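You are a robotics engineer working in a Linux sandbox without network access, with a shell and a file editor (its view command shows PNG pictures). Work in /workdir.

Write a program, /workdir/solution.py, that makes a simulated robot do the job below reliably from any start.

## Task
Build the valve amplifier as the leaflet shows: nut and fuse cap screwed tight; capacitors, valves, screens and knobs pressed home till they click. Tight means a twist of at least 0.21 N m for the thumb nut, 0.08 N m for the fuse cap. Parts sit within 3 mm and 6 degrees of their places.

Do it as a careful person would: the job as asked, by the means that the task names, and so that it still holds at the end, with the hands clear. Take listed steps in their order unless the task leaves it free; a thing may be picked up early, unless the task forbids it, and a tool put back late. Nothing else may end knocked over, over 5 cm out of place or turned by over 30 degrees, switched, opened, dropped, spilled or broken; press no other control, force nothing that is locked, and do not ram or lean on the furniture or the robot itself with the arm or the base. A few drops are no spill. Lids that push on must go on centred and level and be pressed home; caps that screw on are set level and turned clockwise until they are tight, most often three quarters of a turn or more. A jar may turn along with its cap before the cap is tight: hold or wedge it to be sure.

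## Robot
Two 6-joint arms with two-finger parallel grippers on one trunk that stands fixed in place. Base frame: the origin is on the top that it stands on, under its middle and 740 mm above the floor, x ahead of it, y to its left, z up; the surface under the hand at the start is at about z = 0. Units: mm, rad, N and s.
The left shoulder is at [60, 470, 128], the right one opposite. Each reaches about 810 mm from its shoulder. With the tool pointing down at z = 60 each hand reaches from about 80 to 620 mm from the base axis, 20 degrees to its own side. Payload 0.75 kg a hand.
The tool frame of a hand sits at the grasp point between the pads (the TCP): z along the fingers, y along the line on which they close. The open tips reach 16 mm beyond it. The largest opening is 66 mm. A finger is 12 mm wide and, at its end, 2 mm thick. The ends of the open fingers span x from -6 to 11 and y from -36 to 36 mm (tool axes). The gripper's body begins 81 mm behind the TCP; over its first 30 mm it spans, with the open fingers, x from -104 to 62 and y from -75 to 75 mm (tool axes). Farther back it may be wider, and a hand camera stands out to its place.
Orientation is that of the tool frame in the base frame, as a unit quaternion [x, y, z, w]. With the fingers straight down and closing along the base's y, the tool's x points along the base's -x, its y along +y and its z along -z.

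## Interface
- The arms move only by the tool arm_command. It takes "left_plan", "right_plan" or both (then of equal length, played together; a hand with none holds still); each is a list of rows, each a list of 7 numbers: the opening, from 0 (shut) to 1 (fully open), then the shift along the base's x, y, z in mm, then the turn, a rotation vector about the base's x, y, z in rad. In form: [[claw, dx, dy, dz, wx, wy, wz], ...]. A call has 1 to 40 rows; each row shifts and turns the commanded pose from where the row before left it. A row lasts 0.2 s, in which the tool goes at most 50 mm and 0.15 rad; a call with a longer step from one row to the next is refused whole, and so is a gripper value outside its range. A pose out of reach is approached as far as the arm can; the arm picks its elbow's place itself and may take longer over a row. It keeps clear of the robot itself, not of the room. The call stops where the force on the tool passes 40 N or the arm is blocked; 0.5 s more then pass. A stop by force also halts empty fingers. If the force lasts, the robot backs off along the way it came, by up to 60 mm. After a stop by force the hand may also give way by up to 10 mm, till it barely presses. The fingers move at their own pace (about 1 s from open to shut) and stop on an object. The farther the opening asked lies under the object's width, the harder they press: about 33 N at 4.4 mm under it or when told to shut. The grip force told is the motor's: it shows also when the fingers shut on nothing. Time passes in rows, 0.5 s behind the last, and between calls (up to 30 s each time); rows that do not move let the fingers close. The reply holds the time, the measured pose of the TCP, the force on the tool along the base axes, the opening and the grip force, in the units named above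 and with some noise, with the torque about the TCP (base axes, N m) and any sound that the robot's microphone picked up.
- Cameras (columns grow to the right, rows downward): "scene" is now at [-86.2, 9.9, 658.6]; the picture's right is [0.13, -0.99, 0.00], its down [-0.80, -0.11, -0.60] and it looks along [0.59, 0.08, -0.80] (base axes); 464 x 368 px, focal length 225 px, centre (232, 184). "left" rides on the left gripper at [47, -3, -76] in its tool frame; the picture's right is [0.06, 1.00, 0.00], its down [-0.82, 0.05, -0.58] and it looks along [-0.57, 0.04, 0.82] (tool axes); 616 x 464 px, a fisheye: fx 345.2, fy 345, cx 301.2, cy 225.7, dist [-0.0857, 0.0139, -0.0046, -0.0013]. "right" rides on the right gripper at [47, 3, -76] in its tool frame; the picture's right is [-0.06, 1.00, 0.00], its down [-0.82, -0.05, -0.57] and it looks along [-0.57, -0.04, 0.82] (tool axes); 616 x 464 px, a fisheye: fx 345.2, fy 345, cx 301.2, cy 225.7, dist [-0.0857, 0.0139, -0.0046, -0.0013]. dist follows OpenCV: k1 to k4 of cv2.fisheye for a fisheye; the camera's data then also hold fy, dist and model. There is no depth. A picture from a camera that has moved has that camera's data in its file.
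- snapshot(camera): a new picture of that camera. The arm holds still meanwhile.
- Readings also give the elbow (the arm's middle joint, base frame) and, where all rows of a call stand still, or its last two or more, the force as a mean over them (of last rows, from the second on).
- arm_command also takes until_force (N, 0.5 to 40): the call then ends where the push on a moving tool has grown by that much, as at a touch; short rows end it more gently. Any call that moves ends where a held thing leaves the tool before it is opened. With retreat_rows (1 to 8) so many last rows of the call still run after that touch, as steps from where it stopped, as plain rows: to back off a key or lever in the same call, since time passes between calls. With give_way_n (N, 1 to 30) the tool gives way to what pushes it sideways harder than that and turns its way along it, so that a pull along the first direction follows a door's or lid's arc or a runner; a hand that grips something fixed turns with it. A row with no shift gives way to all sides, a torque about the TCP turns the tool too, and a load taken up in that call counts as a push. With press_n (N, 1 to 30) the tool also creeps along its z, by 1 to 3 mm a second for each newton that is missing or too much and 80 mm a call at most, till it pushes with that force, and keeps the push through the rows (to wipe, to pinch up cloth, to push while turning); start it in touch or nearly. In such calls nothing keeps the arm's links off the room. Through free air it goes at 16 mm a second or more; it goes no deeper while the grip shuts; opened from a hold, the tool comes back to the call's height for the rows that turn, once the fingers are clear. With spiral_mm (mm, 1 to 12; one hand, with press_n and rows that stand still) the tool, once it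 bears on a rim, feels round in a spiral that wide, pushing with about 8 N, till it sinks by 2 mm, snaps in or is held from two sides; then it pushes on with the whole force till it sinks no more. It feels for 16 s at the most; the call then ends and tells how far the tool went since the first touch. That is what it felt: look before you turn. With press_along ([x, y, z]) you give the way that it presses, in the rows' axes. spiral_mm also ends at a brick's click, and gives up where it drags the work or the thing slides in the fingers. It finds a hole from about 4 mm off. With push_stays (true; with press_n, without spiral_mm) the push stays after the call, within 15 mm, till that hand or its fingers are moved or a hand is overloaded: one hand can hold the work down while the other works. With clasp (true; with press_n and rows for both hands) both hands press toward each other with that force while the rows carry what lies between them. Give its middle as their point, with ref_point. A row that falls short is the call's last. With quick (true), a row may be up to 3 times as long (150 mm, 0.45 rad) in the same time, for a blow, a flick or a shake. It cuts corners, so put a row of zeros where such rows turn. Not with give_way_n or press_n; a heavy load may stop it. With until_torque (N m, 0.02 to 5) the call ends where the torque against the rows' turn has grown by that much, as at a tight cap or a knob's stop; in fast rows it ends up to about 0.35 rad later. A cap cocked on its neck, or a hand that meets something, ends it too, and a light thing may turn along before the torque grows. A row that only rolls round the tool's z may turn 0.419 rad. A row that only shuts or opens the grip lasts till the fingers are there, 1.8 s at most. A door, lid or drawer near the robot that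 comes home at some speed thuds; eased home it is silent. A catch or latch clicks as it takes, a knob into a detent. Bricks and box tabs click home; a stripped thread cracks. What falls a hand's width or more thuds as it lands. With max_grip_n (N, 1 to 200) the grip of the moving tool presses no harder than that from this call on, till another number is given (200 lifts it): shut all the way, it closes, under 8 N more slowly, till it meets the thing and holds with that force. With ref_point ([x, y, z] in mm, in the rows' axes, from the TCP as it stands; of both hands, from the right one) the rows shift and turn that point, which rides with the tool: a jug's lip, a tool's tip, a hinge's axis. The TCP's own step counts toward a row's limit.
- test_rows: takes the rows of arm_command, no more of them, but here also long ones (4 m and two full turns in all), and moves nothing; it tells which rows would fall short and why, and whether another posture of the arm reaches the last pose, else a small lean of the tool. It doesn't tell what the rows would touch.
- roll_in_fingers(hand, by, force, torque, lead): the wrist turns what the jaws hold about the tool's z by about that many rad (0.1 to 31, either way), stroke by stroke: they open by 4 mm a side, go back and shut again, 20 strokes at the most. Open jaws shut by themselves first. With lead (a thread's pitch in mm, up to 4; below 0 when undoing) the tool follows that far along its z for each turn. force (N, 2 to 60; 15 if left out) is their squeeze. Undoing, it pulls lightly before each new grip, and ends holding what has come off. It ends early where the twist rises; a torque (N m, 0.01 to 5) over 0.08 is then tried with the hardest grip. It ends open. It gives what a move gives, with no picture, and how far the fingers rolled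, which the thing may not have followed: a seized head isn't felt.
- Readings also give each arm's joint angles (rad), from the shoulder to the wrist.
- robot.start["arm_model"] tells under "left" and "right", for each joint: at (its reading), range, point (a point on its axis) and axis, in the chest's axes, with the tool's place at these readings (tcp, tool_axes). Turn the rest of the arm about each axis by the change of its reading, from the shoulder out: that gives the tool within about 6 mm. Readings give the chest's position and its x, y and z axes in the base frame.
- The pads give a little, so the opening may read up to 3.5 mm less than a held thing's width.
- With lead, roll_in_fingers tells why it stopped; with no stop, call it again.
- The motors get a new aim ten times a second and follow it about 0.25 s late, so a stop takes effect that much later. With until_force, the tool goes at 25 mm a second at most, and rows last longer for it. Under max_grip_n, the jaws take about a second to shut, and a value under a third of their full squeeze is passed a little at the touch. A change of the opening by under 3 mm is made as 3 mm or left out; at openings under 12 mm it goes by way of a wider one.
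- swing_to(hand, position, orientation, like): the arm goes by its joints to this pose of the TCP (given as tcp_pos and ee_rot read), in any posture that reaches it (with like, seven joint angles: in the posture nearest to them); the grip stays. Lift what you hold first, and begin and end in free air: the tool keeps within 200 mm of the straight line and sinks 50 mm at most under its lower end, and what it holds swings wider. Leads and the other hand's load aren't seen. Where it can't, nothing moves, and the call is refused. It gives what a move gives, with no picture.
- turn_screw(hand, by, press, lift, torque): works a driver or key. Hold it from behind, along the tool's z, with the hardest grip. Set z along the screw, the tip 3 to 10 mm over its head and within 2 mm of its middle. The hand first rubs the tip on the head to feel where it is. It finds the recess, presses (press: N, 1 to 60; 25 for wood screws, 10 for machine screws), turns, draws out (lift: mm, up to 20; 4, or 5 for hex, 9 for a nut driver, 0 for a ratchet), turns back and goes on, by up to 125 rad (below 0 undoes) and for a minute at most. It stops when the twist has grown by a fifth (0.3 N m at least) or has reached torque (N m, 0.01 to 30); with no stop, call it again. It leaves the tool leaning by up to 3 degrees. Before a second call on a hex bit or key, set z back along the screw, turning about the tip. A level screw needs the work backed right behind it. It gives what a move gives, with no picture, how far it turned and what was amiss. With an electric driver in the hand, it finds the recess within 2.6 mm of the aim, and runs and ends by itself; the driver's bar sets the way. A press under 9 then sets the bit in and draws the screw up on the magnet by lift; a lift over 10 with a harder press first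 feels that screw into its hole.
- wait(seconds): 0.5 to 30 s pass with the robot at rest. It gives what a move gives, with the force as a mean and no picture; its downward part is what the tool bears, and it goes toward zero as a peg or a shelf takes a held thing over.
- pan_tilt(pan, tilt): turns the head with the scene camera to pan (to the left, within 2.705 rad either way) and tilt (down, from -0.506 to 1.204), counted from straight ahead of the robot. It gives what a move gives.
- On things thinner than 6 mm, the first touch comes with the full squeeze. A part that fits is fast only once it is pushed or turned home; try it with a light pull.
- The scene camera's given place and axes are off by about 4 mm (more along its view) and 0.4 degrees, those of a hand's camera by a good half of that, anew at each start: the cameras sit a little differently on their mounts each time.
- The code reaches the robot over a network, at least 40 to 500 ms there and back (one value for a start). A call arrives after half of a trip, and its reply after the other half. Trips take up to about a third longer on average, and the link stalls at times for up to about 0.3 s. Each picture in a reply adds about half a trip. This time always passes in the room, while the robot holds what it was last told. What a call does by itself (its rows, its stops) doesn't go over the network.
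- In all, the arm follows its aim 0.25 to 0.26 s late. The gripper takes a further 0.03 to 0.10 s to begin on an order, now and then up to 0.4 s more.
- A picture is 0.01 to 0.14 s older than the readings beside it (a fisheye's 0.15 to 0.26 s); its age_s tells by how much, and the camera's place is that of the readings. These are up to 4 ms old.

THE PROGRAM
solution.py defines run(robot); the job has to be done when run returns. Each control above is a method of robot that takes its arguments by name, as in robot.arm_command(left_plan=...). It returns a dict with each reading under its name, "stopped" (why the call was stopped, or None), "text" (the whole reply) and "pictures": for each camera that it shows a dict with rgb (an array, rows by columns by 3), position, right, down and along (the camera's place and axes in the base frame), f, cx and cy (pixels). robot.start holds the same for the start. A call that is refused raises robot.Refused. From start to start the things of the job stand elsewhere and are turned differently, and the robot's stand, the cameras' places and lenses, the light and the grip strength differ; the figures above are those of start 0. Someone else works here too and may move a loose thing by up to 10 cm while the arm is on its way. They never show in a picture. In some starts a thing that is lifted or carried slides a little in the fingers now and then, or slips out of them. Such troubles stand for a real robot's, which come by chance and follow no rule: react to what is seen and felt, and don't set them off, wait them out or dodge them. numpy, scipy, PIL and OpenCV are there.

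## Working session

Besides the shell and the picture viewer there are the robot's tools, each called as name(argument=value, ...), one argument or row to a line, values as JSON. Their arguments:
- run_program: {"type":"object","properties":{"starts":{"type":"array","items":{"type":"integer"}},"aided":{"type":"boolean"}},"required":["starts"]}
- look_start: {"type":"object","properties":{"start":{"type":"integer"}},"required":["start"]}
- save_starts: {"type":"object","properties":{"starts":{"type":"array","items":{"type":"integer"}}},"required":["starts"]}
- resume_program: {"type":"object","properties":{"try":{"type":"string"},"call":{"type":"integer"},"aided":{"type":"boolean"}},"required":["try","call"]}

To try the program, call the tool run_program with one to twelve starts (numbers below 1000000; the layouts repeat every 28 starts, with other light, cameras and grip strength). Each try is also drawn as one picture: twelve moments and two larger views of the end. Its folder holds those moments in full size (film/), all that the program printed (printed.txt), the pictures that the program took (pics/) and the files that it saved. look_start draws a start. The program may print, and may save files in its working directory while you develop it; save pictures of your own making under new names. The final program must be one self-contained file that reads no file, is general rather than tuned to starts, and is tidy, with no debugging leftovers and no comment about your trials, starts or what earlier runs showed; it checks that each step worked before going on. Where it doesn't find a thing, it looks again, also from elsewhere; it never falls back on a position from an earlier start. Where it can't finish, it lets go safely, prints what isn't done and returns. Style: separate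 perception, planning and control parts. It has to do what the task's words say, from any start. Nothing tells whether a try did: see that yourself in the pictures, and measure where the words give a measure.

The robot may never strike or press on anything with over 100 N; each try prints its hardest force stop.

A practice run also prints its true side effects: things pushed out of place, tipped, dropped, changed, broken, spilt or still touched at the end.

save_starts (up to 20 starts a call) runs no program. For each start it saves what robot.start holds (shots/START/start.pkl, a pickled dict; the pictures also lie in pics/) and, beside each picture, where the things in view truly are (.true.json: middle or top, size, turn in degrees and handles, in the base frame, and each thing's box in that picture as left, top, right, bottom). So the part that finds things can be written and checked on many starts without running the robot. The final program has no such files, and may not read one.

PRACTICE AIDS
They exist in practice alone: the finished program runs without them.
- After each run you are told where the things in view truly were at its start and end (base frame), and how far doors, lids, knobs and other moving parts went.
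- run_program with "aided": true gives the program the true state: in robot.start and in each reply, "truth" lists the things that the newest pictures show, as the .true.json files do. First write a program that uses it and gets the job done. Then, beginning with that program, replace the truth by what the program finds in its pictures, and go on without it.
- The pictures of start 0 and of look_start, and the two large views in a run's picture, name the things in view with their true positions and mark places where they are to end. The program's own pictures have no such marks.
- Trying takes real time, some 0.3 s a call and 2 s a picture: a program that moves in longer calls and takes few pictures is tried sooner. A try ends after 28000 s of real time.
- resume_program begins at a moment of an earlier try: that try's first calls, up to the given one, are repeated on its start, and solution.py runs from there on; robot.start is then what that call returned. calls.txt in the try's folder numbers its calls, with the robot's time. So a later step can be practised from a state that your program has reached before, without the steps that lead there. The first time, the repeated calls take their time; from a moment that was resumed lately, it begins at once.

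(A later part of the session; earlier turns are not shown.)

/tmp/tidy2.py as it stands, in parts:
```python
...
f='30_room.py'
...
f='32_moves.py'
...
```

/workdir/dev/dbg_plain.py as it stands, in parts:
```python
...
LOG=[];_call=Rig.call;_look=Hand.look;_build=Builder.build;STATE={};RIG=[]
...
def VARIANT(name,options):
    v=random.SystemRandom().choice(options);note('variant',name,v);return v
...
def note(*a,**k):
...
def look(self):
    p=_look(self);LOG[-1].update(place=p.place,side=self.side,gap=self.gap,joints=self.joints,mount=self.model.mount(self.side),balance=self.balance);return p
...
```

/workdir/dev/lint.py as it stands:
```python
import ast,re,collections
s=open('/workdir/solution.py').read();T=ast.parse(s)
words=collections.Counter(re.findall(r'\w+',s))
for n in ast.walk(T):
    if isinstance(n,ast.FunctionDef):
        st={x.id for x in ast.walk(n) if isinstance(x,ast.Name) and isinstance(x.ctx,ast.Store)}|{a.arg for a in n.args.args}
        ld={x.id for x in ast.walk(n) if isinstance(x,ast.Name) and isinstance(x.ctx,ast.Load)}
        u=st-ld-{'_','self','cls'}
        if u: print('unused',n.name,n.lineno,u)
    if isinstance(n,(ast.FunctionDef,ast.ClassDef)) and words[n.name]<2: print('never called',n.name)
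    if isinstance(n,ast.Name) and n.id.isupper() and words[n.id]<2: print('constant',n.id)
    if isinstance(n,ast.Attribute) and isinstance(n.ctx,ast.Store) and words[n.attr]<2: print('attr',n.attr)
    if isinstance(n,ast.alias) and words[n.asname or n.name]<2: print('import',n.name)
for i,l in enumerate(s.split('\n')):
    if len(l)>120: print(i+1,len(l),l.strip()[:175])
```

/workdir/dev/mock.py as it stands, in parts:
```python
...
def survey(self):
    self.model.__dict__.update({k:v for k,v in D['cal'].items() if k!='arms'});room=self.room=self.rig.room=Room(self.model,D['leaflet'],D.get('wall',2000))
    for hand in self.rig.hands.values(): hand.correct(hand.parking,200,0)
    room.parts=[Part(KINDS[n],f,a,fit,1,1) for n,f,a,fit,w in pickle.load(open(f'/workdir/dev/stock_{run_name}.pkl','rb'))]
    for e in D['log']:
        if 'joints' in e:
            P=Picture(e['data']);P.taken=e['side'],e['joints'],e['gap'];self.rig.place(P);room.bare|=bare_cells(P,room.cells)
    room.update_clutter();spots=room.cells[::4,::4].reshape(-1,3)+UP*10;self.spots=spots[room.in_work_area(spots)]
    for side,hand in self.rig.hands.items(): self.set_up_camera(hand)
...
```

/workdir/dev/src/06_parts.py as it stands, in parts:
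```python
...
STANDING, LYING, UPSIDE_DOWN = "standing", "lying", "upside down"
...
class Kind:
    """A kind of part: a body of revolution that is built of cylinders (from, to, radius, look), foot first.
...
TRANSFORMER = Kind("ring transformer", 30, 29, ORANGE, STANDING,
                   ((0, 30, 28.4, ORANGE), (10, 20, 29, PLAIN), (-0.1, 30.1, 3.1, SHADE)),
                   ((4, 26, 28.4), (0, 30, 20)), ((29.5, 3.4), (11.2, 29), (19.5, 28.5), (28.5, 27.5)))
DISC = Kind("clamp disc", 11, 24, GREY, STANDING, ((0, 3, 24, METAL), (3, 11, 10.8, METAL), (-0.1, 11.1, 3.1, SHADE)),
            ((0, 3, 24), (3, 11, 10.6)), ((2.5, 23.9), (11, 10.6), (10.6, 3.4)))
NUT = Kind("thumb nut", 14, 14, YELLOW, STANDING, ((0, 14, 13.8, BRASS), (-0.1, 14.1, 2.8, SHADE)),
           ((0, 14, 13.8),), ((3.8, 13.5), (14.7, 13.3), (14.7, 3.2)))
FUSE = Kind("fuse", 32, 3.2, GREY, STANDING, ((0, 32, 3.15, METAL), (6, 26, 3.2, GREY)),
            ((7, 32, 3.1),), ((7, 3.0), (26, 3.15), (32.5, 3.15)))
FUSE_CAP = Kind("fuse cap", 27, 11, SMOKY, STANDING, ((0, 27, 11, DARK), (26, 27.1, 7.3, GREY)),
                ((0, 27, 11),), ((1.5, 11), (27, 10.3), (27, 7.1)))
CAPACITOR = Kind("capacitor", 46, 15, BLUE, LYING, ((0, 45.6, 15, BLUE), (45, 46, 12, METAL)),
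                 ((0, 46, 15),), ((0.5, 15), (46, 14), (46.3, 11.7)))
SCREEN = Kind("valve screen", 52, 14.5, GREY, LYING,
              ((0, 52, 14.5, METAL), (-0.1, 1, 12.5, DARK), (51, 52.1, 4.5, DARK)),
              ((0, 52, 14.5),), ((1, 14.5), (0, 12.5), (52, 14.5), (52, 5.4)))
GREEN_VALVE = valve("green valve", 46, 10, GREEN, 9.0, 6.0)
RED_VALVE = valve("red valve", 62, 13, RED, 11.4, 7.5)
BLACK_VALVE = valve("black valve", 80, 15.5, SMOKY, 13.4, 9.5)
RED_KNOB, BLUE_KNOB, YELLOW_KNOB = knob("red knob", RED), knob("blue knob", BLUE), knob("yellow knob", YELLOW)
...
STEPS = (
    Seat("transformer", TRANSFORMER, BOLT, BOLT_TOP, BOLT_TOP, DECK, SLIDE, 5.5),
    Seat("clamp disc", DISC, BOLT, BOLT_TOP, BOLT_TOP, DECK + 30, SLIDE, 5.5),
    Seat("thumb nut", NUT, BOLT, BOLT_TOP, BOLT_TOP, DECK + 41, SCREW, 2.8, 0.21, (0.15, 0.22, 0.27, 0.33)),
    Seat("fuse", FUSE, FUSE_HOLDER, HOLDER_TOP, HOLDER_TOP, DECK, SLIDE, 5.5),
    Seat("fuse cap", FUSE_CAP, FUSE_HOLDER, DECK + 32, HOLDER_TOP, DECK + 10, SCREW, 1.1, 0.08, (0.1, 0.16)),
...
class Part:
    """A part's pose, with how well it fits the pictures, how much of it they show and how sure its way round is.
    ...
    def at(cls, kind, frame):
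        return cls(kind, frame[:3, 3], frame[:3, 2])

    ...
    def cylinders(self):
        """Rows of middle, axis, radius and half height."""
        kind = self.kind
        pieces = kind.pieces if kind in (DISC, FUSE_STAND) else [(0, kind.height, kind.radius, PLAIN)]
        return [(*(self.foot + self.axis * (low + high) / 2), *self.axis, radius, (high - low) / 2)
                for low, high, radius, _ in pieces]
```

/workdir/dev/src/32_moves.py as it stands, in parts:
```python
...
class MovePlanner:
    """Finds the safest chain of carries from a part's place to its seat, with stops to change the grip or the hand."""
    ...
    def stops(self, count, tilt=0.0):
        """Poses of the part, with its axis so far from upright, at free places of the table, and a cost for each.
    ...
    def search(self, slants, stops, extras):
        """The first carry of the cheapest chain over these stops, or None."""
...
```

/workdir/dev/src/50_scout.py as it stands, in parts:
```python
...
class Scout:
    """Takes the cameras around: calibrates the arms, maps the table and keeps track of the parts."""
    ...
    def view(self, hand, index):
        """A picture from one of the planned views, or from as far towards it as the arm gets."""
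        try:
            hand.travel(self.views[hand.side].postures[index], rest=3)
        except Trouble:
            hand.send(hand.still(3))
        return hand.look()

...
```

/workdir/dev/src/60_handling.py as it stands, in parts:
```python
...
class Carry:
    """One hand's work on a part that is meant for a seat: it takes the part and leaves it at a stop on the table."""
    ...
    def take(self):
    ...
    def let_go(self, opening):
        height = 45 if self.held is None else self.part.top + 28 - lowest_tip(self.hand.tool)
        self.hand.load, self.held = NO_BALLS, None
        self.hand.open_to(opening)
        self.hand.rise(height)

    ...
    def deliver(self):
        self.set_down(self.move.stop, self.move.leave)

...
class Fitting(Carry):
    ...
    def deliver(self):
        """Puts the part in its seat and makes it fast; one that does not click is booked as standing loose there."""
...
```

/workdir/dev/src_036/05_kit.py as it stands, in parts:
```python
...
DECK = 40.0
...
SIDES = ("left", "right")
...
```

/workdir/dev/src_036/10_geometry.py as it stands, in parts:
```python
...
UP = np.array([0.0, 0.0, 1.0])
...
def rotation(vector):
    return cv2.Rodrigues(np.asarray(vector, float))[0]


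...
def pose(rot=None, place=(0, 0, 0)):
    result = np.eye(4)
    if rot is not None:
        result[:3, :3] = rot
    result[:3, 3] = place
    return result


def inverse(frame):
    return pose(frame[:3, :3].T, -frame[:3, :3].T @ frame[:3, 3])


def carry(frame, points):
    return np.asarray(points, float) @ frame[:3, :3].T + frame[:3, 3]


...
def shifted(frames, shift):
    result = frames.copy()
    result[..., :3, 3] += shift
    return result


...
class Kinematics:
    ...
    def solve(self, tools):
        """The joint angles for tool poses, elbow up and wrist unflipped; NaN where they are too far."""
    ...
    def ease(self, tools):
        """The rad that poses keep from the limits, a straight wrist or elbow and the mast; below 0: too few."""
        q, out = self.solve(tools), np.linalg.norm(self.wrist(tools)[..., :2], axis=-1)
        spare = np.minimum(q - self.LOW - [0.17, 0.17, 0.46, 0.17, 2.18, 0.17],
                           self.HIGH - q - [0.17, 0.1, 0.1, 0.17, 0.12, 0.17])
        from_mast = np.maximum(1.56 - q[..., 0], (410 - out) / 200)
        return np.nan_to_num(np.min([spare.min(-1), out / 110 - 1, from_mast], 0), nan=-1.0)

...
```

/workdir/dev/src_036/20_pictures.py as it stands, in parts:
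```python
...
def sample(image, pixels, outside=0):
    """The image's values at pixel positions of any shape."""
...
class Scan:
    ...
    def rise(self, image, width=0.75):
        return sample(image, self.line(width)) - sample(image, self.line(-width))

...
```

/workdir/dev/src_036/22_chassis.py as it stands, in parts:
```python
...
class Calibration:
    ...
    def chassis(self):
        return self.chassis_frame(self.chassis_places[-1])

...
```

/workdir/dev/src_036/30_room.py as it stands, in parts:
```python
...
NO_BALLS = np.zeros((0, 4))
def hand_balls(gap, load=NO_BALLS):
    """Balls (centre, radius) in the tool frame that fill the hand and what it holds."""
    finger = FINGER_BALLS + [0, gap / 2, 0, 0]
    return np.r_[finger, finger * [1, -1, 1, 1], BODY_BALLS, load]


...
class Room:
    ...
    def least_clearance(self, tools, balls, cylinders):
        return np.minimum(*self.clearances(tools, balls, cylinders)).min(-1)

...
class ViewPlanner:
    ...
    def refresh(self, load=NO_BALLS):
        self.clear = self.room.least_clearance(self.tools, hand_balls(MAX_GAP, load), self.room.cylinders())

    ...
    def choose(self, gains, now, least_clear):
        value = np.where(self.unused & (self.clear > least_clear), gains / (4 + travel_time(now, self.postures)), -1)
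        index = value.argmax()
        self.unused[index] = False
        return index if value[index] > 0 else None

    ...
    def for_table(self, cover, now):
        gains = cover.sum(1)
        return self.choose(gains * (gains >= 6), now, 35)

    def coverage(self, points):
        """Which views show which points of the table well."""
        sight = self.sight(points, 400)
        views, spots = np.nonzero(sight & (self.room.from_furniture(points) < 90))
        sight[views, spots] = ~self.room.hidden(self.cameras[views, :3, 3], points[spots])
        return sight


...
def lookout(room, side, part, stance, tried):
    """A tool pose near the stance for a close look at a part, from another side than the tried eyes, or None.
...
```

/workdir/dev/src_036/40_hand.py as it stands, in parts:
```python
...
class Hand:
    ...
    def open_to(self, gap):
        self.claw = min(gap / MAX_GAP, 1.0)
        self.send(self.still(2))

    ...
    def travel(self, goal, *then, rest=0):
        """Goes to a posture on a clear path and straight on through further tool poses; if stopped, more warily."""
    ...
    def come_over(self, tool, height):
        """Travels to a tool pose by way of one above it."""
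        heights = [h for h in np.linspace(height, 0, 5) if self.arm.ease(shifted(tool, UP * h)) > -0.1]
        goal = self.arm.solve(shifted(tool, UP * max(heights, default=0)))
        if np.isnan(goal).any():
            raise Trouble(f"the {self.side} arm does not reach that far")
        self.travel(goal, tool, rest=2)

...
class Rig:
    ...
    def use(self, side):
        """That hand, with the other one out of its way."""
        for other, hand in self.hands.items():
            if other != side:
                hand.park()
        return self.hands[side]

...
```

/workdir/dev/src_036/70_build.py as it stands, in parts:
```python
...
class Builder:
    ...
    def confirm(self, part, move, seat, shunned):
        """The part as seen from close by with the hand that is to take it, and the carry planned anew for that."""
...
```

```bash
cd /workdir/dev; cat > dbg_deck.py <<'EOF'
# ---- practice only: turns the disc over, drops parts on the deck and takes pictures of them
RND=random.SystemRandom()
TRUE={'ring transformer':TRANSFORMER,'clamp disc':DISC,'thumb nut':NUT,'blue capacitor':CAPACITOR,'red rectifier valve':RED_VALVE,'large black valve':BLACK_VALVE,'small green valve':GREEN_VALVE,'valve screen':SCREEN,'red knob':RED_KNOB,'blue knob':BLUE_KNOB,'yellow knob':YELLOW_KNOB,'fuse cap':FUSE_CAP,'fuse':FUSE}
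def drop(self,seat):
    room=self.rig.room;C=self.rig.calibration;near=C.chassis[:3,3]
    part,move=self.choose(seat,near,[]);part,move=self.confirm(part,move,seat,[])
    job=Carry(self.scout,part,move,seat);job.take();hand=job.hand;size=math.hypot(seat.kind.radius,seat.kind.height/2)
    for k in range(200):
        turn=(move.take.tool if RND.random()<.7 else move.leave.tool)[:3,:3]
        if k>30: turn=rotation(UP*RND.uniform(-2,2))@turn
        spot=carry(C.chassis,[RND.uniform(-135,135),RND.uniform(-78,78),RND.uniform(62,85)+size+k/8]);T=pose(turn)
        T=shifted(T,spot-Part.at(seat.kind,T@job.held).middle)
        if hand.arm.ease(T)>0 and room.least_clearance(T[None],hand_balls(66,hand.load),room.cylinders())[0]>8 and all(np.linalg.norm((spot-p.middle)[:2])>50 for p in DROPPED): break
    hand.come_over(T,20);note('EXERCISE drop',seat.kind.name,carry(inverse(C.chassis),spot));job.let_go(min(move.grip.width+9,66));hand.open_to(66)
    guess=Part(seat.kind,spot*[1,1,0]+UP*DECK,UP);eyes=[]
    for k in range(3):
        room.parts.append(guess);tool=lookout(room,hand.side,guess,hand.tool,eyes)
        if tool is None: room.parts.remove(guess);break
        hand.travel(hand.arm.solve(tool),rest=3);room.parts.remove(guess);P=hand.look();LOG[-1]['tag']='close '+seat.kind.name
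        ts=[np.array(t[1],float) for t in LOG[-1].get('truth',[]) if TRUE.get(t[0]) is seat.kind];c=min(ts,key=lambda c:np.linalg.norm(c-guess.middle),default=guess.middle)
        if np.linalg.norm(c-guess.middle)>200: c=guess.middle
        far=np.linalg.norm(c-guess.middle)>30;guess=Part(seat.kind,c-UP*seat.kind.height/2,UP)
        if not far: eyes.append(P.eye)
        if len(eyes)==2 or c[2]<35: break
    note('LANDED',[t for t in LOG[-1].get('truth',[]) if np.linalg.norm(np.array(t[1])-guess.middle)<3])
    blob=Part(Kind('blob',2*size*.8,size*.9,PLAIN,STANDING,()),guess.middle-UP*size*.8,UP);room.parts.append(blob);DROPPED.append(blob)
DROPPED=[]
def deck_views(self):
    scout=self.scout;spots=scout.spots[scout.spots[:,2]>DECK];unseen=np.ones(len(spots),bool)
    for side in RND.sample(SIDES,2):
        hand,views=self.rig.hands[side],scout.views[side];hand.claw=1.0;views.refresh();cover=views.coverage(spots);unseen[:]=True
        for _ in range(2):
            index=views.for_table(cover[:,unseen],hand.posture)
            if index is None: break
            scout.view(self.rig.use(side),index);LOG[-1]['tag']='deck';unseen&=~cover[index]
def flip(self):
    seat=STEPS[1];room=self.rig.room;part,move=self.choose(seat,room.calibration.chassis[:3,3],[]);part,move=self.confirm(part,move,seat,[])
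    P=MovePlanner(room,part,seat,[]);move=P.search((-55,-48,43,50),*P.stops(30,math.radians(100)))
    note('EXERCISE flip',move and (move.side,move.grip.slant,move.stop.middle,move.stop.axis))
    job=Carry(self.scout,part,move,seat);job.take();job.deliver();left=room.parts.pop();self.scout.search(DISC,left.middle,Scout.NEAR)
def exercise(self):
    self.scout.survey();variant=VARIANT('deck',(0,0,1,1,2));S={s.name:s for s in STEPS}
    others=[S[n] for n in RND.sample(['fuse','fuse cap','C1','V2','screen V2','V1','V5','GAIN','TONE','LEVEL'],4)]
    def attempt(f,*a):
        try: f(*a)
        except Trouble as t:
            note('TROUBLE',t)
            for hand in self.rig.hands.values(): hand.load=NO_BALLS;hand.open_to(66);hand.rise(40)
    if variant!=1: note('=====','transformer');attempt(self.do,STEPS[0])
    if variant==0: note('=====','clamp disc');attempt(flip,self);attempt(self.do,STEPS[1])
    for group in (STEPS[(2,0,1)[variant]:3],others):
        for seat in group: note('=====','drop '+seat.name);attempt(drop,self,seat)
        attempt(deck_views,self)
_build=exercise
EOF
cat build.py; cat ed.py; ls mock_more.py; python3 build.py dbg_plain.py; OMP_NUM_THREADS=1 python3 mock.py 009_start22 | tail; python3 lint.py
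```

```text
import sys,glob,re
def source(upto=99):
    return ''.join(open(f).read() for f in sorted(glob.glob('/workdir/dev/src/*.py')) if int(f.split('/')[-1][:2])<=upto)
if __name__=='__main__':
    s=source()
    if '--final' in sys.argv: s=re.sub(r'(?m)^( *note\(.*|.*# note)\n','',s)
    else:
        for extra in sys.argv[1:]: s+='\n\n'+open('/workdir/dev/'+extra).read()
    compile(s,'solution.py','exec');open('/workdir/solution.py','w').write(s)
def sub(f,a,b,cnt=1):
    s=open('/workdir/dev/src/'+f).read();assert a in s,(f,a);open('/workdir/dev/src/'+f,'w').write(s.replace(a,b,cnt))
def between(f,a,b,new):
    s=open('/workdir/dev/src/'+f).read();i=s.index(a);j=s.index(b,i) if b else len(s);open('/workdir/dev/src/'+f,'w').write(s[:i]+new+s[j:])
The amplifier is built.
t 1606.6000000001175
never called run
never called VARIANT
unused refit 789 {'place'}
2111 256 note('look', part.kind.name, seen.state, 'fit', float(seen.fit), 'view', seen.view, 'way', float(part.way_round), float(seen.way_round), 'moved', seen.middle - part.middle, 't
2136 151 note('track', float(share), 'shift', (picture.place @ inverse(camera) @ inverse(self.model.chassis) @ np.r_[held.foot, 1])[:3] - held.foot)
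2320 127 note('peck', self.offset - UP * entry, 57.3 * (self.part.axis @ self.chassis[:3, :3])[:2], hand.force, hand.gap, bears)
2468 125 note('slow', torque, 'by %.3f' % abs(self.hand.posture[5] - before), self.hand.force, self.offset, self.hand.gap)
2592 192 note('plan', move.side, move.grip.slant, float(move.cost), move.take.opening - move.grip.width, part.middle, part.axis, '->', move.stop and (move.stop.middle, move.stop.state)
2642 167 QUIET=('_tcp_pos','_ee_rot','_ft_force','_moment','_finger_gap','_grasp_force','_joint angles','_elbow','chest ','head pan','joints allow','mean force','stops so far')
2647 199 pickle.dump(dict(log=LOG,cal=rig.calibration.__dict__|{'arms':None},leaflet=room.leaflet if room else None,wall=room.wall if room else 2000,bare=room.bare if room else None),o
2656 169 open('notes.txt','a').write('[%d %.0fs] '%(len(LOG),t[-1] if t else 0)+' '.join(str(x) if not isinstance(x,float) else '%.2f'%x for x in a).replace('array','')+'\n')
2662 159 extra=' | '.join(l for l in r['text'].split('\n') if l.strip() and not any(k in l for k in QUIET) and not l.startswith('t:') and not l.startswith('truth'))
2663 342 LOG.append(dict(kind=control,args=a,o={k:v for k,v in r.items() if k not in('pictures','text','truth') and 'chest' not in k and 'elbow' not in k},tool={h:x.tool for h,x in sel
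2667 121 if 'truth' in r: LOG[-1]['truth']=[(t['name'],t['centre'],t.get('tilt'),t.get('foot_top_z')) for t in r['truth']]
2668 140 if self.room: LOG[-1].update(parts=[(p.kind.name,p.foot,p.axis) for p in self.room.parts],filled=[s.name for s in self.room.filled])
2671 158 p=_look(self);LOG[-1].update(place=p.place,side=self.side,gap=self.gap,joints=self.joints,mount=self.model.mount(self.side),balance=self.balance);return pls: cannot access 'mock_more.py': No such file or directory
```

```bash
cd /workdir/dev; sed -i 's#self.spots=spots\[room.in_work_area(spots)\]#self.spots=np.r_[spots[room.in_work_area(spots)],carry(self.model.chassis,np.stack(np.meshgrid(np.arange(-150,151,20),np.arange(-90,91,20),[50]),-1).reshape(-1,3))]#' mock.py; python3 build.py dbg_plain.py dbg_deck.py; for i in 1 2 3; do OMP_NUM_THREADS=1 python3 mock.py 009_start22 | tail -12; done
```

```text
t 227.59999999999786
[2 6s] variant deck 1
[11 25s] EXERCISE drop ring transformer [-75.5  -6.7 105.2]
[27 53s] EXERCISE drop clamp disc [-58.7  77.7 105.9]
[44 83s] EXERCISE drop thumb nut [105.5 -59.7  83.7]
[71 132s] EXERCISE drop red knob [-107.1  -50.9   78.1]
[78 141s] TROUBLE no valve screen is to be seen where a hand gets at it
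[92 167s] EXERCISE drop yellow knob [ 6.8  9.7 96.1]
[108 196s] EXERCISE drop capacitor [-54.5 -75.1 108.3]
[125 228s] END cpu 26.54 MB 228
t 314.59999999999474
[2 6s] variant deck 0
[23 45s] EXERCISE flip ('left', -55, ([260. , 300. ,  24.6]), ([ 1. ,  0. , -0.2]))
[79 153s] EXERCISE drop thumb nut [ 5.9 -9.8 87.9]
[105 199s] EXERCISE drop yellow knob [128.3  45.4  97.6]
[122 232s] EXERCISE drop black valve [  5.7 -69.7 116.9]
[129 244s] TROUBLE no blue knob is to be seen where a hand gets at it
[144 280s] EXERCISE drop fuse cap [62.9 26.2 92.9]
[161 315s] END cpu 28.59 MB 231
out of reach left [1.  0.9 0.4 0.3 2.2 0.8]
t 250.99999999999702
[2 6s] variant deck 1
[11 25s] EXERCISE drop ring transformer [-93.2  26.6 111.4]
[27 52s] EXERCISE drop clamp disc [-108.9  -50.5  109.5]
[44 80s] EXERCISE drop thumb nut [119.7 -65.6  84.9]
[71 130s] EXERCISE drop blue knob [-62.1  67.3  79.5]
[87 158s] EXERCISE drop fuse cap [-32.7 -16.5  90.7]
[104 189s] EXERCISE drop green valve [ 34.7 -24.1  94. ]
[120 219s] EXERCISE drop capacitor [ -2.7  69.4 110.2]
[137 251s] END cpu 21.35 MB 228
```

run_program(
  starts=[392,396,398,403,414,418,421],
  aided=true,
)

```text
start 392: the program ran to its end; ended at 417 s after 183 calls; force stops 0; side effects: none; picture: runs/037_start392/film.png
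truly, at the start (base frame, mm): amplifier chassis middle [348.0, 50.0, 46.0], turned -90.0 degrees; ring transformer middle [305.0, 281.0, 15.0], turned -163.0 degrees; clamp disc middle [333.0, 503.0, 6.0], turned -27.0 degrees; fuse middle [368.0, -166.0, 20.0], turned -111.0 degrees; thumb nut middle [416.0, -222.0, 7.0], turned 70.0 degrees; blue capacitor middle [147.0, 90.0, 15.0], turned -35.0 degrees; blue capacitor middle [451.0, -152.0, 15.0], turned 165.0 degrees; red rectifier valve middle [221.0, -144.0, 13.0], turned 112.0 degrees; large black valve middle [598.0, 455.0, 16.0], turned 178.0 degrees; large black valve middle [409.0, 277.0, 16.0], turned 124.0 degrees; small green valve middle [514.0, 365.0, 10.0], turned -3.0 degrees; valve screen middle [107.0, -8.0, 15.0], turned 62.0 degrees; small green valve middle [358.0, -254.0, 10.0], turned -146.0 degrees; valve screen middle [171.0, 355.0, 15.0], turned -126.0 degrees; small green valve middle [223.0, 435.0, 10.0], turned 142.0 degrees; valve screen middle [537.0, -203.0, 15.0], turned 108.0 degrees
truly, at the end (base frame, mm): amplifier chassis middle [348.0, 50.0, 46.0], turned -90.0 degrees; ring transformer middle [365.0, 110.0, 60.0], turned -163.0 degrees; clamp disc middle [357.0, 26.0, 53.0], turned -30.0 degrees; fuse middle [368.0, -166.0, 20.0], turned -111.0 degrees; thumb nut middle [501.0, -85.0, 15.0], turned 54.0 degrees; blue capacitor middle [147.0, 90.0, 15.0], turned -35.0 degrees; blue capacitor middle [451.0, -152.0, 15.0], turned 165.0 degrees; red rectifier valve middle [291.0, 139.0, 53.0], turned -155.0 degrees; large black valve middle [598.0, 455.0, 16.0], turned 178.0 degrees; large black valve middle [409.0, 277.0, 16.0], turned 124.0 degrees; small green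 valve middle [514.0, 365.0, 10.0], turned -3.0 degrees; valve screen middle [268.0, -57.0, 55.0], turned 150.0 degrees; small green valve middle [401.0, 42.0, 50.0], turned -108.0 degrees; valve screen middle [171.0, 355.0, 15.0], turned -126.0 degrees; small green valve middle [223.0, 435.0, 10.0], turned 142.0 degrees; valve screen middle [537.0, -203.0, 15.0], turned 108.0 degrees

start 396: the program ran to its end; ended at 433 s after 191 calls; force stops 0; side effects: none; picture: runs/037_start396/film.png
truly, at the start (base frame, mm): amplifier chassis middle [348.0, 50.0, 46.0], turned -90.0 degrees; ring transformer middle [532.0, 376.0, 15.0], turned 87.0 degrees; clamp disc middle [276.0, 341.0, 6.0], turned 85.0 degrees; fuse middle [412.0, -153.0, 20.0], turned -110.0 degrees; thumb nut middle [375.0, -226.0, 7.0], turned 24.0 degrees; blue capacitor middle [275.0, -166.0, 15.0], turned 114.0 degrees; blue capacitor middle [185.0, -92.0, 15.0], turned -104.0 degrees; red rectifier valve middle [591.0, -320.0, 13.0], turned 36.0 degrees; large black valve middle [405.0, 366.0, 16.0], turned -19.0 degrees; large black valve middle [467.0, 267.0, 16.0], turned -26.0 degrees; small green valve middle [193.0, 486.0, 10.0], turned -65.0 degrees; valve screen middle [121.0, -74.0, 15.0], turned -72.0 degrees; small green valve middle [480.0, -87.0, 10.0], turned 161.0 degrees; valve screen middle [169.0, 199.0, 15.0], turned -55.0 degrees; small green valve middle [226.0, 264.0, 10.0], turned 175.0 degrees; valve screen middle [490.0, -215.0, 15.0], turned -167.0 degrees
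truly, at the end (base frame, mm): amplifier chassis middle [348.0, 50.0, 46.0], turned -90.0 degrees; ring transformer middle [311.0, 181.0, 61.0], turned 36.0 degrees; clamp disc middle [325.0, 284.0, 6.0], turned -173.0 degrees; fuse middle [412.0, -153.0, 20.0], turned -110.0 degrees; thumb nut middle [421.0, -22.0, 49.0], turned 22.0 degrees; blue capacitor middle [275.0, -166.0, 15.0], turned 114.0 degrees; blue capacitor middle [367.0, 85.0, 55.0], turned -175.0 degrees; red rectifier valve middle [413.0, 37.0, 71.0], turned -70.0 degrees; large black valve middle [405.0, 366.0, 16.0], turned -19.0 degrees; large black valve middle [278.0, 8.0, 56.0], turned -116.0 degrees; small green valve middle [193.0, 486.0, 10.0], turned -65.0 degrees; valve screen middle [121.0, -74.0, 15.0], turned -72.0 degrees; small green valve middle [480.0, -87.0, 10.0], turned 161.0 degrees; valve screen middle [169.0, 199.0, 15.0], turned -55.0 degrees; small green valve middle [226.0, 264.0, 10.0], turned 175.0 degrees; valve screen middle [490.0, -215.0, 15.0], turned -167.0 degrees

start 398: the program ran to its end; ended at 487 s after 226 calls; force stops 0; side effects: none; picture: runs/037_start398/film.png
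truly, at the start (base frame, mm): amplifier chassis middle [346.0, 72.0, 46.0], turned -89.0 degrees; ring transformer middle [364.0, 307.0, 15.0], turned 43.0 degrees; clamp disc middle [343.0, 501.0, 6.0], turned -102.0 degrees; fuse middle [318.0, -154.0, 20.0], turned -93.0 degrees; thumb nut middle [136.0, -356.0, 7.0], turned -5.0 degrees; blue capacitor middle [484.0, -271.0, 15.0], turned -176.0 degrees; blue capacitor middle [192.0, -29.0, 15.0], turned -89.0 degrees; red rectifier valve middle [483.0, -209.0, 13.0], turned -15.0 degrees; large black valve middle [523.0, 330.0, 16.0], turned 154.0 degrees; large black valve middle [388.0, 405.0, 16.0], turned -129.0 degrees; small green valve middle [244.0, 488.0, 10.0], turned -125.0 degrees; valve screen middle [413.0, -140.0, 15.0], turned -72.0 degrees; small green valve middle [252.0, -166.0, 10.0], turned -52.0 degrees; valve screen middle [568.0, 438.0, 15.0], turned 6.0 degrees; small green valve middle [146.0, 255.0, 10.0], turned -58.0 degrees; valve screen middle [60.0, -104.0, 15.0], turned -139.0 degrees
truly, at the end (base frame, mm): amplifier chassis middle [346.0, 72.0, 46.0], turned -89.0 degrees; ring transformer middle [406.0, 180.0, 55.0], turned 6.0 degrees; clamp disc middle [406.0, 181.0, 76.0], turned 160.0 degrees; fuse middle [423.0, -47.0, 56.0], turned -78.0 degrees; thumb nut middle [291.0, 106.0, 47.0], turned -132.0 degrees; blue capacitor middle [484.0, -271.0, 15.0], turned -176.0 degrees; blue capacitor middle [192.0, -29.0, 15.0], turned -89.0 degrees; red rectifier valve middle [317.0, -39.0, 53.0], turned -79.0 degrees; large black valve middle [523.0, 330.0, 16.0], turned 154.0 degrees; large black valve middle [378.0, 409.0, 16.0], turned 142.0 degrees; small green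 valve middle [244.0, 488.0, 10.0], turned -125.0 degrees; valve screen middle [413.0, -140.0, 15.0], turned -72.0 degrees; small green valve middle [171.0, -214.0, 10.0], turned -63.0 degrees; valve screen middle [568.0, 438.0, 15.0], turned 6.0 degrees; small green valve middle [146.0, 255.0, 10.0], turned -58.0 degrees; valve screen middle [60.0, -104.0, 15.0], turned -139.0 degrees

start 403: the program ran to its end; ended at 350 s after 183 calls; force stops 0; side effects: none; picture: runs/037_start403/film.png
truly, at the start (base frame, mm): amplifier chassis middle [348.0, 50.0, 46.0], turned -90.0 degrees; ring transformer middle [340.0, 392.0, 15.0], turned -168.0 degrees; clamp disc middle [320.0, 262.0, 6.0], turned 81.0 degrees; fuse middle [385.0, -164.0, 20.0], turned -110.0 degrees; thumb nut middle [213.0, -71.0, 7.0], turned -103.0 degrees; blue capacitor middle [562.0, -236.0, 15.0], turned -149.0 degrees; blue capacitor middle [273.0, -158.0, 15.0], turned 166.0 degrees; red rectifier valve middle [284.0, -277.0, 13.0], turned 142.0 degrees; large black valve middle [577.0, 339.0, 16.0], turned -52.0 degrees; large black valve middle [388.0, 501.0, 16.0], turned -150.0 degrees; small green valve middle [89.0, 91.0, 10.0], turned -11.0 degrees; valve screen middle [479.0, 35.0, 15.0], turned 97.0 degrees; small green valve middle [211.0, -247.0, 10.0], turned -62.0 degrees; valve screen middle [157.0, 335.0, 15.0], turned 76.0 degrees; small green valve middle [495.0, 331.0, 10.0], turned 122.0 degrees; valve screen middle [103.0, -117.0, 15.0], turned -133.0 degrees
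truly, at the end (base frame, mm): amplifier chassis middle [348.0, 50.0, 46.0], turned -90.0 degrees; ring transformer middle [315.0, 148.0, 60.0], turned 24.0 degrees; clamp disc middle [274.0, 85.0, 46.0], turned 82.0 degrees; fuse middle [385.0, -164.0, 20.0], turned -110.0 degrees; thumb nut middle [358.0, 63.0, 49.0], turned -105.0 degrees; blue capacitor middle [562.0, -236.0, 15.0], turned -149.0 degrees; blue capacitor middle [273.0, -158.0, 15.0], turned 166.0 degrees; red rectifier valve middle [284.0, -277.0, 13.0], turned 142.0 degrees; large black valve middle [490.0, 85.0, 15.0], turned -177.0 degrees; large black valve middle [388.0, 501.0, 16.0], turned -150.0 degrees; small green valve middle [89.0, 91.0, 10.0], turned -11.0 degrees; valve screen middle [472.0, 25.0, 14.0], turned -156.0 degrees; small green valve middle [211.0, -247.0, 10.0], turned -62.0 degrees; valve screen middle [157.0, 335.0, 15.0], turned 76.0 degrees; small green valve middle [495.0, 331.0, 10.0], turned 122.0 degrees; valve screen middle [103.0, -117.0, 15.0], turned -133.0 degrees

start 414: the program ran to its end; ended at 505 s after 229 calls; force stops 0; side effects: none; picture: runs/037_start414/film.png
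truly, at the start (base frame, mm): amplifier chassis middle [298.0, 0.0, 46.0], turned -90.0 degrees; ring transformer middle [162.0, 304.0, 15.0], turned -106.0 degrees; clamp disc middle [299.0, 319.0, 6.0], turned 115.0 degrees; fuse middle [252.0, -206.0, 20.0], turned -102.0 degrees; thumb nut middle [431.0, -316.0, 7.0], turned -86.0 degrees; blue capacitor middle [224.0, -264.0, 15.0], turned -87.0 degrees; blue capacitor middle [135.0, 29.0, 15.0], turned -45.0 degrees; red rectifier valve middle [339.0, -208.0, 13.0], turned -146.0 degrees; large black valve middle [475.0, 426.0, 16.0], turned -52.0 degrees; large black valve middle [344.0, 231.0, 16.0], turned -95.0 degrees; small green valve middle [456.0, 257.0, 10.0], turned -90.0 degrees; valve screen middle [502.0, -289.0, 15.0], turned 166.0 degrees; small green valve middle [410.0, -194.0, 10.0], turned -70.0 degrees; valve screen middle [61.0, 135.0, 15.0], turned 42.0 degrees; small green valve middle [587.0, 241.0, 10.0], turned 81.0 degrees; valve screen middle [324.0, -286.0, 15.0], turned 72.0 degrees
truly, at the end (base frame, mm): amplifier chassis middle [298.0, 0.0, 46.0], turned -90.0 degrees; ring transformer middle [358.0, 108.0, 55.0], turned -113.0 degrees; clamp disc middle [359.0, 108.0, 76.0], turned -75.0 degrees; fuse middle [252.0, -206.0, 20.0], turned -102.0 degrees; thumb nut middle [249.0, -5.0, 47.0], turned -86.0 degrees; blue capacitor middle [224.0, -264.0, 15.0], turned -87.0 degrees; blue capacitor middle [300.0, -48.0, 56.0], turned 109.0 degrees; red rectifier valve middle [351.0, -14.0, 53.0], turned 85.0 degrees; large black valve middle [475.0, 426.0, 16.0], turned -52.0 degrees; large black valve middle [346.0, 228.0, 15.0], turned -7.0 degrees; small green valve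 middle [456.0, 257.0, 10.0], turned -90.0 degrees; valve screen middle [502.0, -289.0, 15.0], turned 166.0 degrees; small green valve middle [271.0, -110.0, 53.0], turned 102.0 degrees; valve screen middle [61.0, 135.0, 15.0], turned 42.0 degrees; small green valve middle [587.0, 241.0, 10.0], turned 81.0 degrees; valve screen middle [324.0, -286.0, 15.0], turned 72.0 degrees

start 418: the program ran to its end; ended at 529 s after 222 calls; force stops 0; side effects: none; picture: runs/037_start418/film.png
truly, at the start (base frame, mm): amplifier chassis middle [298.0, 0.0, 46.0], turned -90.0 degrees; ring transformer middle [247.0, 368.0, 15.0], turned -79.0 degrees; clamp disc middle [400.0, 250.0, 6.0], turned -11.0 degrees; fuse middle [215.0, -193.0, 20.0], turned -90.0 degrees; thumb nut middle [146.0, -159.0, 7.0], turned -50.0 degrees; blue capacitor middle [346.0, -258.0, 15.0], turned -169.0 degrees; blue capacitor middle [274.0, -318.0, 15.0], turned -107.0 degrees; red rectifier valve middle [362.0, -386.0, 13.0], turned -112.0 degrees; large black valve middle [142.0, 149.0, 16.0], turned 67.0 degrees; large black valve middle [506.0, 345.0, 16.0], turned -5.0 degrees; small green valve middle [509.0, 299.0, 10.0], turned -174.0 degrees; valve screen middle [89.0, -246.0, 15.0], turned -131.0 degrees; small green valve middle [436.0, -13.0, 10.0], turned -57.0 degrees; valve screen middle [92.0, 22.0, 15.0], turned -65.0 degrees; small green valve middle [282.0, 233.0, 10.0], turned -102.0 degrees; valve screen middle [522.0, -339.0, 15.0], turned -42.0 degrees
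truly, at the end (base frame, mm): amplifier chassis middle [298.0, 0.0, 46.0], turned -90.0 degrees; ring transformer middle [358.0, 108.0, 55.0], turned -116.0 degrees; clamp disc middle [359.0, 108.0, 76.0], turned 8.0 degrees; fuse middle [289.0, 22.0, 51.0], turned -101.0 degrees; thumb nut middle [289.0, -48.0, 49.0], turned -56.0 degrees; blue capacitor middle [346.0, -258.0, 15.0], turned -169.0 degrees; blue capacitor middle [274.0, -318.0, 15.0], turned -107.0 degrees; red rectifier valve middle [147.0, -105.0, 13.0], turned -89.0 degrees; large black valve middle [142.0, 149.0, 16.0], turned 67.0 degrees; large black valve middle [506.0, 345.0, 16.0], turned -5.0 degrees; small green valve middle [509.0, 299.0, 10.0], turned -174.0 degrees; valve screen middle [89.0, -246.0, 15.0], turned -131.0 degrees; small green valve middle [436.0, -13.0, 10.0], turned -57.0 degrees; valve screen middle [92.0, 22.0, 15.0], turned -65.0 degrees; small green valve middle [282.0, 233.0, 10.0], turned -102.0 degrees; valve screen middle [522.0, -339.0, 15.0], turned -42.0 degrees

start 421: the program ran to its end; ended at 577 s after 243 calls; force stops 0; side effects: none; picture: runs/037_start421/film.png
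truly, at the start (base frame, mm): amplifier chassis middle [320.0, 61.0, 46.0], turned 10.0 degrees; ring transformer middle [298.0, 507.0, 15.0], turned 96.0 degrees; clamp disc middle [413.0, 263.0, 6.0], turned 0.0 degrees; fuse middle [288.0, -119.0, 20.0], turned -74.0 degrees; thumb nut middle [610.0, -238.0, 7.0], turned -95.0 degrees; blue capacitor middle [366.0, -101.0, 15.0], turned -103.0 degrees; blue capacitor middle [424.0, -223.0, 15.0], turned 45.0 degrees; red rectifier valve middle [442.0, -109.0, 13.0], turned 154.0 degrees; large black valve middle [409.0, 403.0, 16.0], turned 58.0 degrees; large black valve middle [266.0, 421.0, 16.0], turned 41.0 degrees; small green valve middle [141.0, 249.0, 10.0], turned -150.0 degrees; valve screen middle [245.0, -255.0, 15.0], turned 72.0 degrees; small green valve middle [438.0, -330.0, 10.0], turned -46.0 degrees; valve screen middle [548.0, 383.0, 15.0], turned 5.0 degrees; small green valve middle [322.0, 259.0, 10.0], turned 51.0 degrees; valve screen middle [530.0, -339.0, 15.0], turned 77.0 degrees
truly, at the end (base frame, mm): amplifier chassis middle [320.0, 61.0, 46.0], turned 10.0 degrees; ring transformer middle [203.0, 102.0, 55.0], turned 19.0 degrees; clamp disc middle [204.0, 103.0, 76.0], turned 70.0 degrees; fuse middle [288.0, -119.0, 20.0], turned -74.0 degrees; thumb nut middle [269.0, 29.0, 47.0], turned -25.0 degrees; blue capacitor middle [366.0, -101.0, 15.0], turned -103.0 degrees; blue capacitor middle [424.0, -223.0, 15.0], turned 45.0 degrees; red rectifier valve middle [442.0, -109.0, 13.0], turned 154.0 degrees; large black valve middle [248.0, 96.0, 56.0], turned 161.0 degrees; large black valve middle [266.0, 421.0, 16.0], turned 41.0 degrees; small green valve middle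 [141.0, 249.0, 10.0], turned -150.0 degrees; valve screen middle [431.0, 101.0, 55.0], turned -19.0 degrees; small green valve middle [438.0, -330.0, 10.0], turned -46.0 degrees; valve screen middle [548.0, 383.0, 15.0], turned 5.0 degrees; small green valve middle [322.0, 259.0, 10.0], turned 51.0 degrees; valve screen middle [530.0, -339.0, 15.0], turned 77.0 degrees
```

```bash
cd /workdir/runs; for d in 037_*; do echo "== $d"; grep -E "variant|EXERCISE flip|TROUBLE|CRASH|LANDED|search|GIVEN" $d/notes.txt | cut -c1-150; done
```

```text
== 037_start392
[51 113s] variant deck 1
[67 169s] LANDED [('ring transformer', [365.0, 110.0, 60.0], 11, [38.0, 83.0])]
[83 200s] LANDED [('clamp disc', [357.0, 26.0, 53.0], 20, [37.0, 70.0])]
[98 230s] LANDED [('thumb nut', [501.0, -85.0, 15.0], 135, [-4.0, 33.0])]
[124 280s] LANDED []
[140 314s] LANDED [('red rectifier valve', [291.0, 139.0, 53.0], 90, [35.0, 71.0])]
[156 349s] LANDED [('small green valve', [401.0, 42.0, 50.0], 88, [39.0, 60.0])]
[173 393s] LANDED [('valve screen', [268.0, -57.0, 55.0], 90, [35.0, 74.0])]
== 037_start396
[53 118s] variant deck 1
[69 174s] LANDED [('ring transformer', [311.0, 181.0, 61.0], 12, [38.0, 83.0])]
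[78 192s] TROUBLE the part has slipped out of the fingers
[99 232s] LANDED [('thumb nut', [421.0, -22.0, 49.0], 15, [38.0, 59.0])]
[129 296s] LANDED [('large black valve', [278.0, 8.0, 56.0], 90, [36.0, 76.0])]
[148 338s] LANDED [('blue capacitor', [367.0, 85.0, 55.0], 90, [38.0, 72.0])]
[165 372s] LANDED []
[182 413s] LANDED [('red rectifier valve', [413.0, 37.0, 71.0], 0, [40.0, 102.0])]
== 037_start398
[53 120s] variant deck 0
[74 188s] EXERCISE flip ('left', -55, ([340. , 500. ,  24.6]), ([ 1. ,  0. , -0.2]))
[89 220s] search clamp disc 150 [(([334.9, 501.4,   5.5]), 'upside down', np.float64(0.76))]
[146 329s] LANDED [('thumb nut', [291.0, 106.0, 47.0], 0, [40.0, 54.0])]
[163 367s] TROUBLE the green valve is not in the fingers
[183 402s] LANDED [('red rectifier valve', [317.0, -39.0, 53.0], 90, [34.0, 71.0])]
[200 436s] LANDED [('fuse', [423.0, -47.0, 56.0], 0, [40.0, 72.0])]
[217 470s] LANDED []
== 037_start403
[51 96s] variant deck 1
[69 151s] LANDED [('ring transformer', [315.0, 148.0, 60.0], 169, [37.0, 83.0])]
[85 175s] LANDED [('clamp disc', [274.0, 85.0, 46.0], 0, [40.0, 51.0])]
[101 198s] LANDED [('thumb nut', [358.0, 63.0, 49.0], 16, [37.0, 61.0])]
[126 241s] LANDED []
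[141 277s] LANDED [('large black valve', [490.0, 85.0, 15.0], 90, [-1.0, 32.0])]
[157 305s] LANDED []
[174 334s] LANDED []
== 037_start414
[53 111s] variant deck 0
[74 180s] EXERCISE flip ('left', -55, ([260. , 300. ,  24.6]), ([ 1. ,  0. , -0.2]))
[91 217s] search clamp disc 150 [(([258.6, 300.4,   5.5]), 'upside down', np.float64(0.78))]
[140 311s] LANDED [('thumb nut', [249.0, -5.0, 47.0], 0, [40.0, 54.0])]
[166 365s] LANDED []
[183 401s] LANDED [('small green valve', [271.0, -110.0, 53.0], 106, [37.0, 70.0])]
[202 444s] LANDED [('blue capacitor', [300.0, -48.0, 56.0], 92, [37.0, 74.0])]
[219 481s] LANDED [('red rectifier valve', [351.0, -14.0, 53.0], 90, [35.0, 71.0])]
== 037_start418
[49 115s] variant deck 0
[69 185s] EXERCISE flip ('left', -55, ([380. , 300. ,  24.6]), ([ 0.7,  0.7, -0.2]))
[85 223s] search clamp disc 150 [(([381. , 292.2,   5.5]), 'upside down', np.float64(0.73))]
[135 331s] LANDED [('thumb nut', [289.0, -48.0, 49.0], 15, [37.0, 61.0])]
[159 390s] LANDED [('red rectifier valve', [147.0, -105.0, 13.0], 90, [-5.0, 31.0])]
[175 423s] LANDED []
[194 463s] LANDED []
[212 502s] LANDED [('fuse', [289.0, 22.0, 51.0], 71, [42.0, 60.0])]
== 037_start421
[51 122s] variant deck 0
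[72 193s] EXERCISE flip ('left', -55, ([180. , 340. ,  24.6]), ([-0. , -1. , -0.2]))
[88 231s] search clamp disc 150 [(([178.4, 345.7,   5.5]), 'upside down', np.float64(0.58))]
[110 283s] TROUBLE the part has slipped out of the fingers
[117 294s] search clamp disc 150 [(([434.6, 274.7,   5.5]), 'standing', np.float64(0.71))]
[157 378s] LANDED [('thumb nut', [269.0, 29.0, 47.0], 0, [40.0, 54.0])]
[184 437s] LANDED []
[201 477s] LANDED [('large black valve', [248.0, 96.0, 56.0], 90, [35.0, 76.0])]
[218 522s] LANDED [('valve screen', [431.0, 101.0, 55.0], 90, [39.0, 70.0])]
[234 557s] LANDED []
```

```bash
cd /workdir/runs; for s in 414 418; do awk '/===== clamp disc/{p=1} /===== drop/{p=0} p' 037_start$s/notes.txt | grep -vE "settled|at False|gap" | cut -c1-170 | head -40; echo; done
```

```text
[72 177s] ===== clamp disc
[74 180s] look clamp disc standing fit 0.94 view 1.00 way 0.00 0.00 moved [-0.8  0.   0. ] turn 0.00
[74 180s] EXERCISE flip ('left', -55, ([260. , 300. ,  24.6]), ([ 1. ,  0. , -0.2]))
[81 197s] taken [13.5 -1.9 15.6] [-47.3   0.5 -32.3]
[85 208s]     stopped in row 9 (left hand): the force on the tool changed by as much as was asked; the commanded pose now lies on the row's line, as far along as th
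[85 208s] touch z off -2.11 [1.1 0.1 0.7]
[91 217s] search clamp disc 150 [(([258.6, 300.4,   5.5]), 'upside down', np.float64(0.78))]
[93 222s] look clamp disc upside down fit 0.97 view 1.00 way 0.00 0.00 moved [-0.2  0.2  0. ] turn 0.00
[93 222s] plan left -135 24.95 16.00 [258.3 300.6   5.5] [-0. -0. -1.] -> (([380. , 340. ,  24.6]), 'lying')
[98 232s] taken [ 1.4 -0.6 10.2] [-40.6  -0.1  40.5]
[102 243s]     stopped in row 8 (left hand): the force on the tool changed by as much as was asked; the commanded pose now lies on the row's line, as far along as th
[102 243s] touch z off 0.78 [ 2.2 -1.  -0.3]
[106 251s] look clamp disc standing fit 0.96 view 1.00 way 0.00 0.00 moved [ 1.8 -5.4  0. ] turn 0.00
[106 251s] plan left 0 0.15 16.00 [365.7 319.4   5.5] [0. 0. 1.] -> None
[111 260s] taken [ 1.9 -0.5 20.4] [ -0.    0.  -57.3]
[115 267s] in hand [ 0.1  0.  -1.2  0.  -0.1  0. ]
[115 267s] track 0.82 shift [-0.1 -0.3 -0.5]
[117 271s] first [ 0.1  0.2 -4.7] [ 1.7 -1.2  2.4]
[118 273s] peck [-0.5 -0.3 -7.3] [0.2 0.1] [ 1.3 -1.5  2.6] 20.80 False
[119 275s] down [-0.3  0.1  1.4] [ 2.7 -2.8 12.4] 20.80

[67 182s] ===== clamp disc
[69 185s] look clamp disc standing fit 0.92 view 1.00 way 0.00 0.00 moved [-0.7 -0.   0. ] turn 0.00
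[69 185s] EXERCISE flip ('left', -55, ([380. , 300. ,  24.6]), ([ 0.7,  0.7, -0.2]))
[75 200s] taken [13.8 -2.7 17.4] [-47.1   0.4 -32.6]
[79 213s]     stopped in row 10 (left hand): the force on the tool changed by as much as was asked; the commanded pose now lies on the row's line, as far along as t
[79 213s] touch z off -1.18 [ 1.6 -0.7 -0.8]
[85 223s] search clamp disc 150 [(([381. , 292.2,   5.5]), 'upside down', np.float64(0.73))]
[87 230s] look clamp disc upside down fit 0.94 view 1.00 way 0.00 0.00 moved [-0.  -0.3  0. ] turn 0.00
[87 230s] plan left -135 24.56 16.00 [380.9 291.9   5.5] [-0. -0. -1.] -> (([380. , 260. ,  24.6]), 'lying')
[92 240s] taken [ 3.  -1.5 10.2] [-40.7  -0.1  40.3]
[96 252s]     stopped in row 8 (left hand): the force on the tool changed by as much as was asked; the commanded pose now lies on the row's line, as far along as th
[96 252s] touch z off 0.82 [ 1.8 -1.5 -1.2]
[100 261s] look clamp disc standing fit 0.94 view 1.00 way 0.00 0.00 moved [-0.5 -6.5  0. ] turn 0.00
[100 261s] plan left 0 0.13 16.00 [379.3 273.4   5.5] [0. 0. 1.] -> None
[105 272s] taken [ 3.9 -1.6 20.8] [ -0.1  -0.2 -57.3]
[109 278s] in hand [-0.5  0.  -2.2  0.  -0.1 -0. ]
[109 278s] track 0.86 shift [-0.3 -0.5  0.5]
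[112 285s] first [ 0.3  0.1 -2.9] [ 1.3 -2.1  2.1]
[113 287s] peck [ 0.3 -0.  -6.3] [-0.  -0.2] [0.4 0.1 2.8] 20.50 False
[114 289s] down [0.4 0.6 1.1] [-1.4  0.4  7. ] 20.50
```

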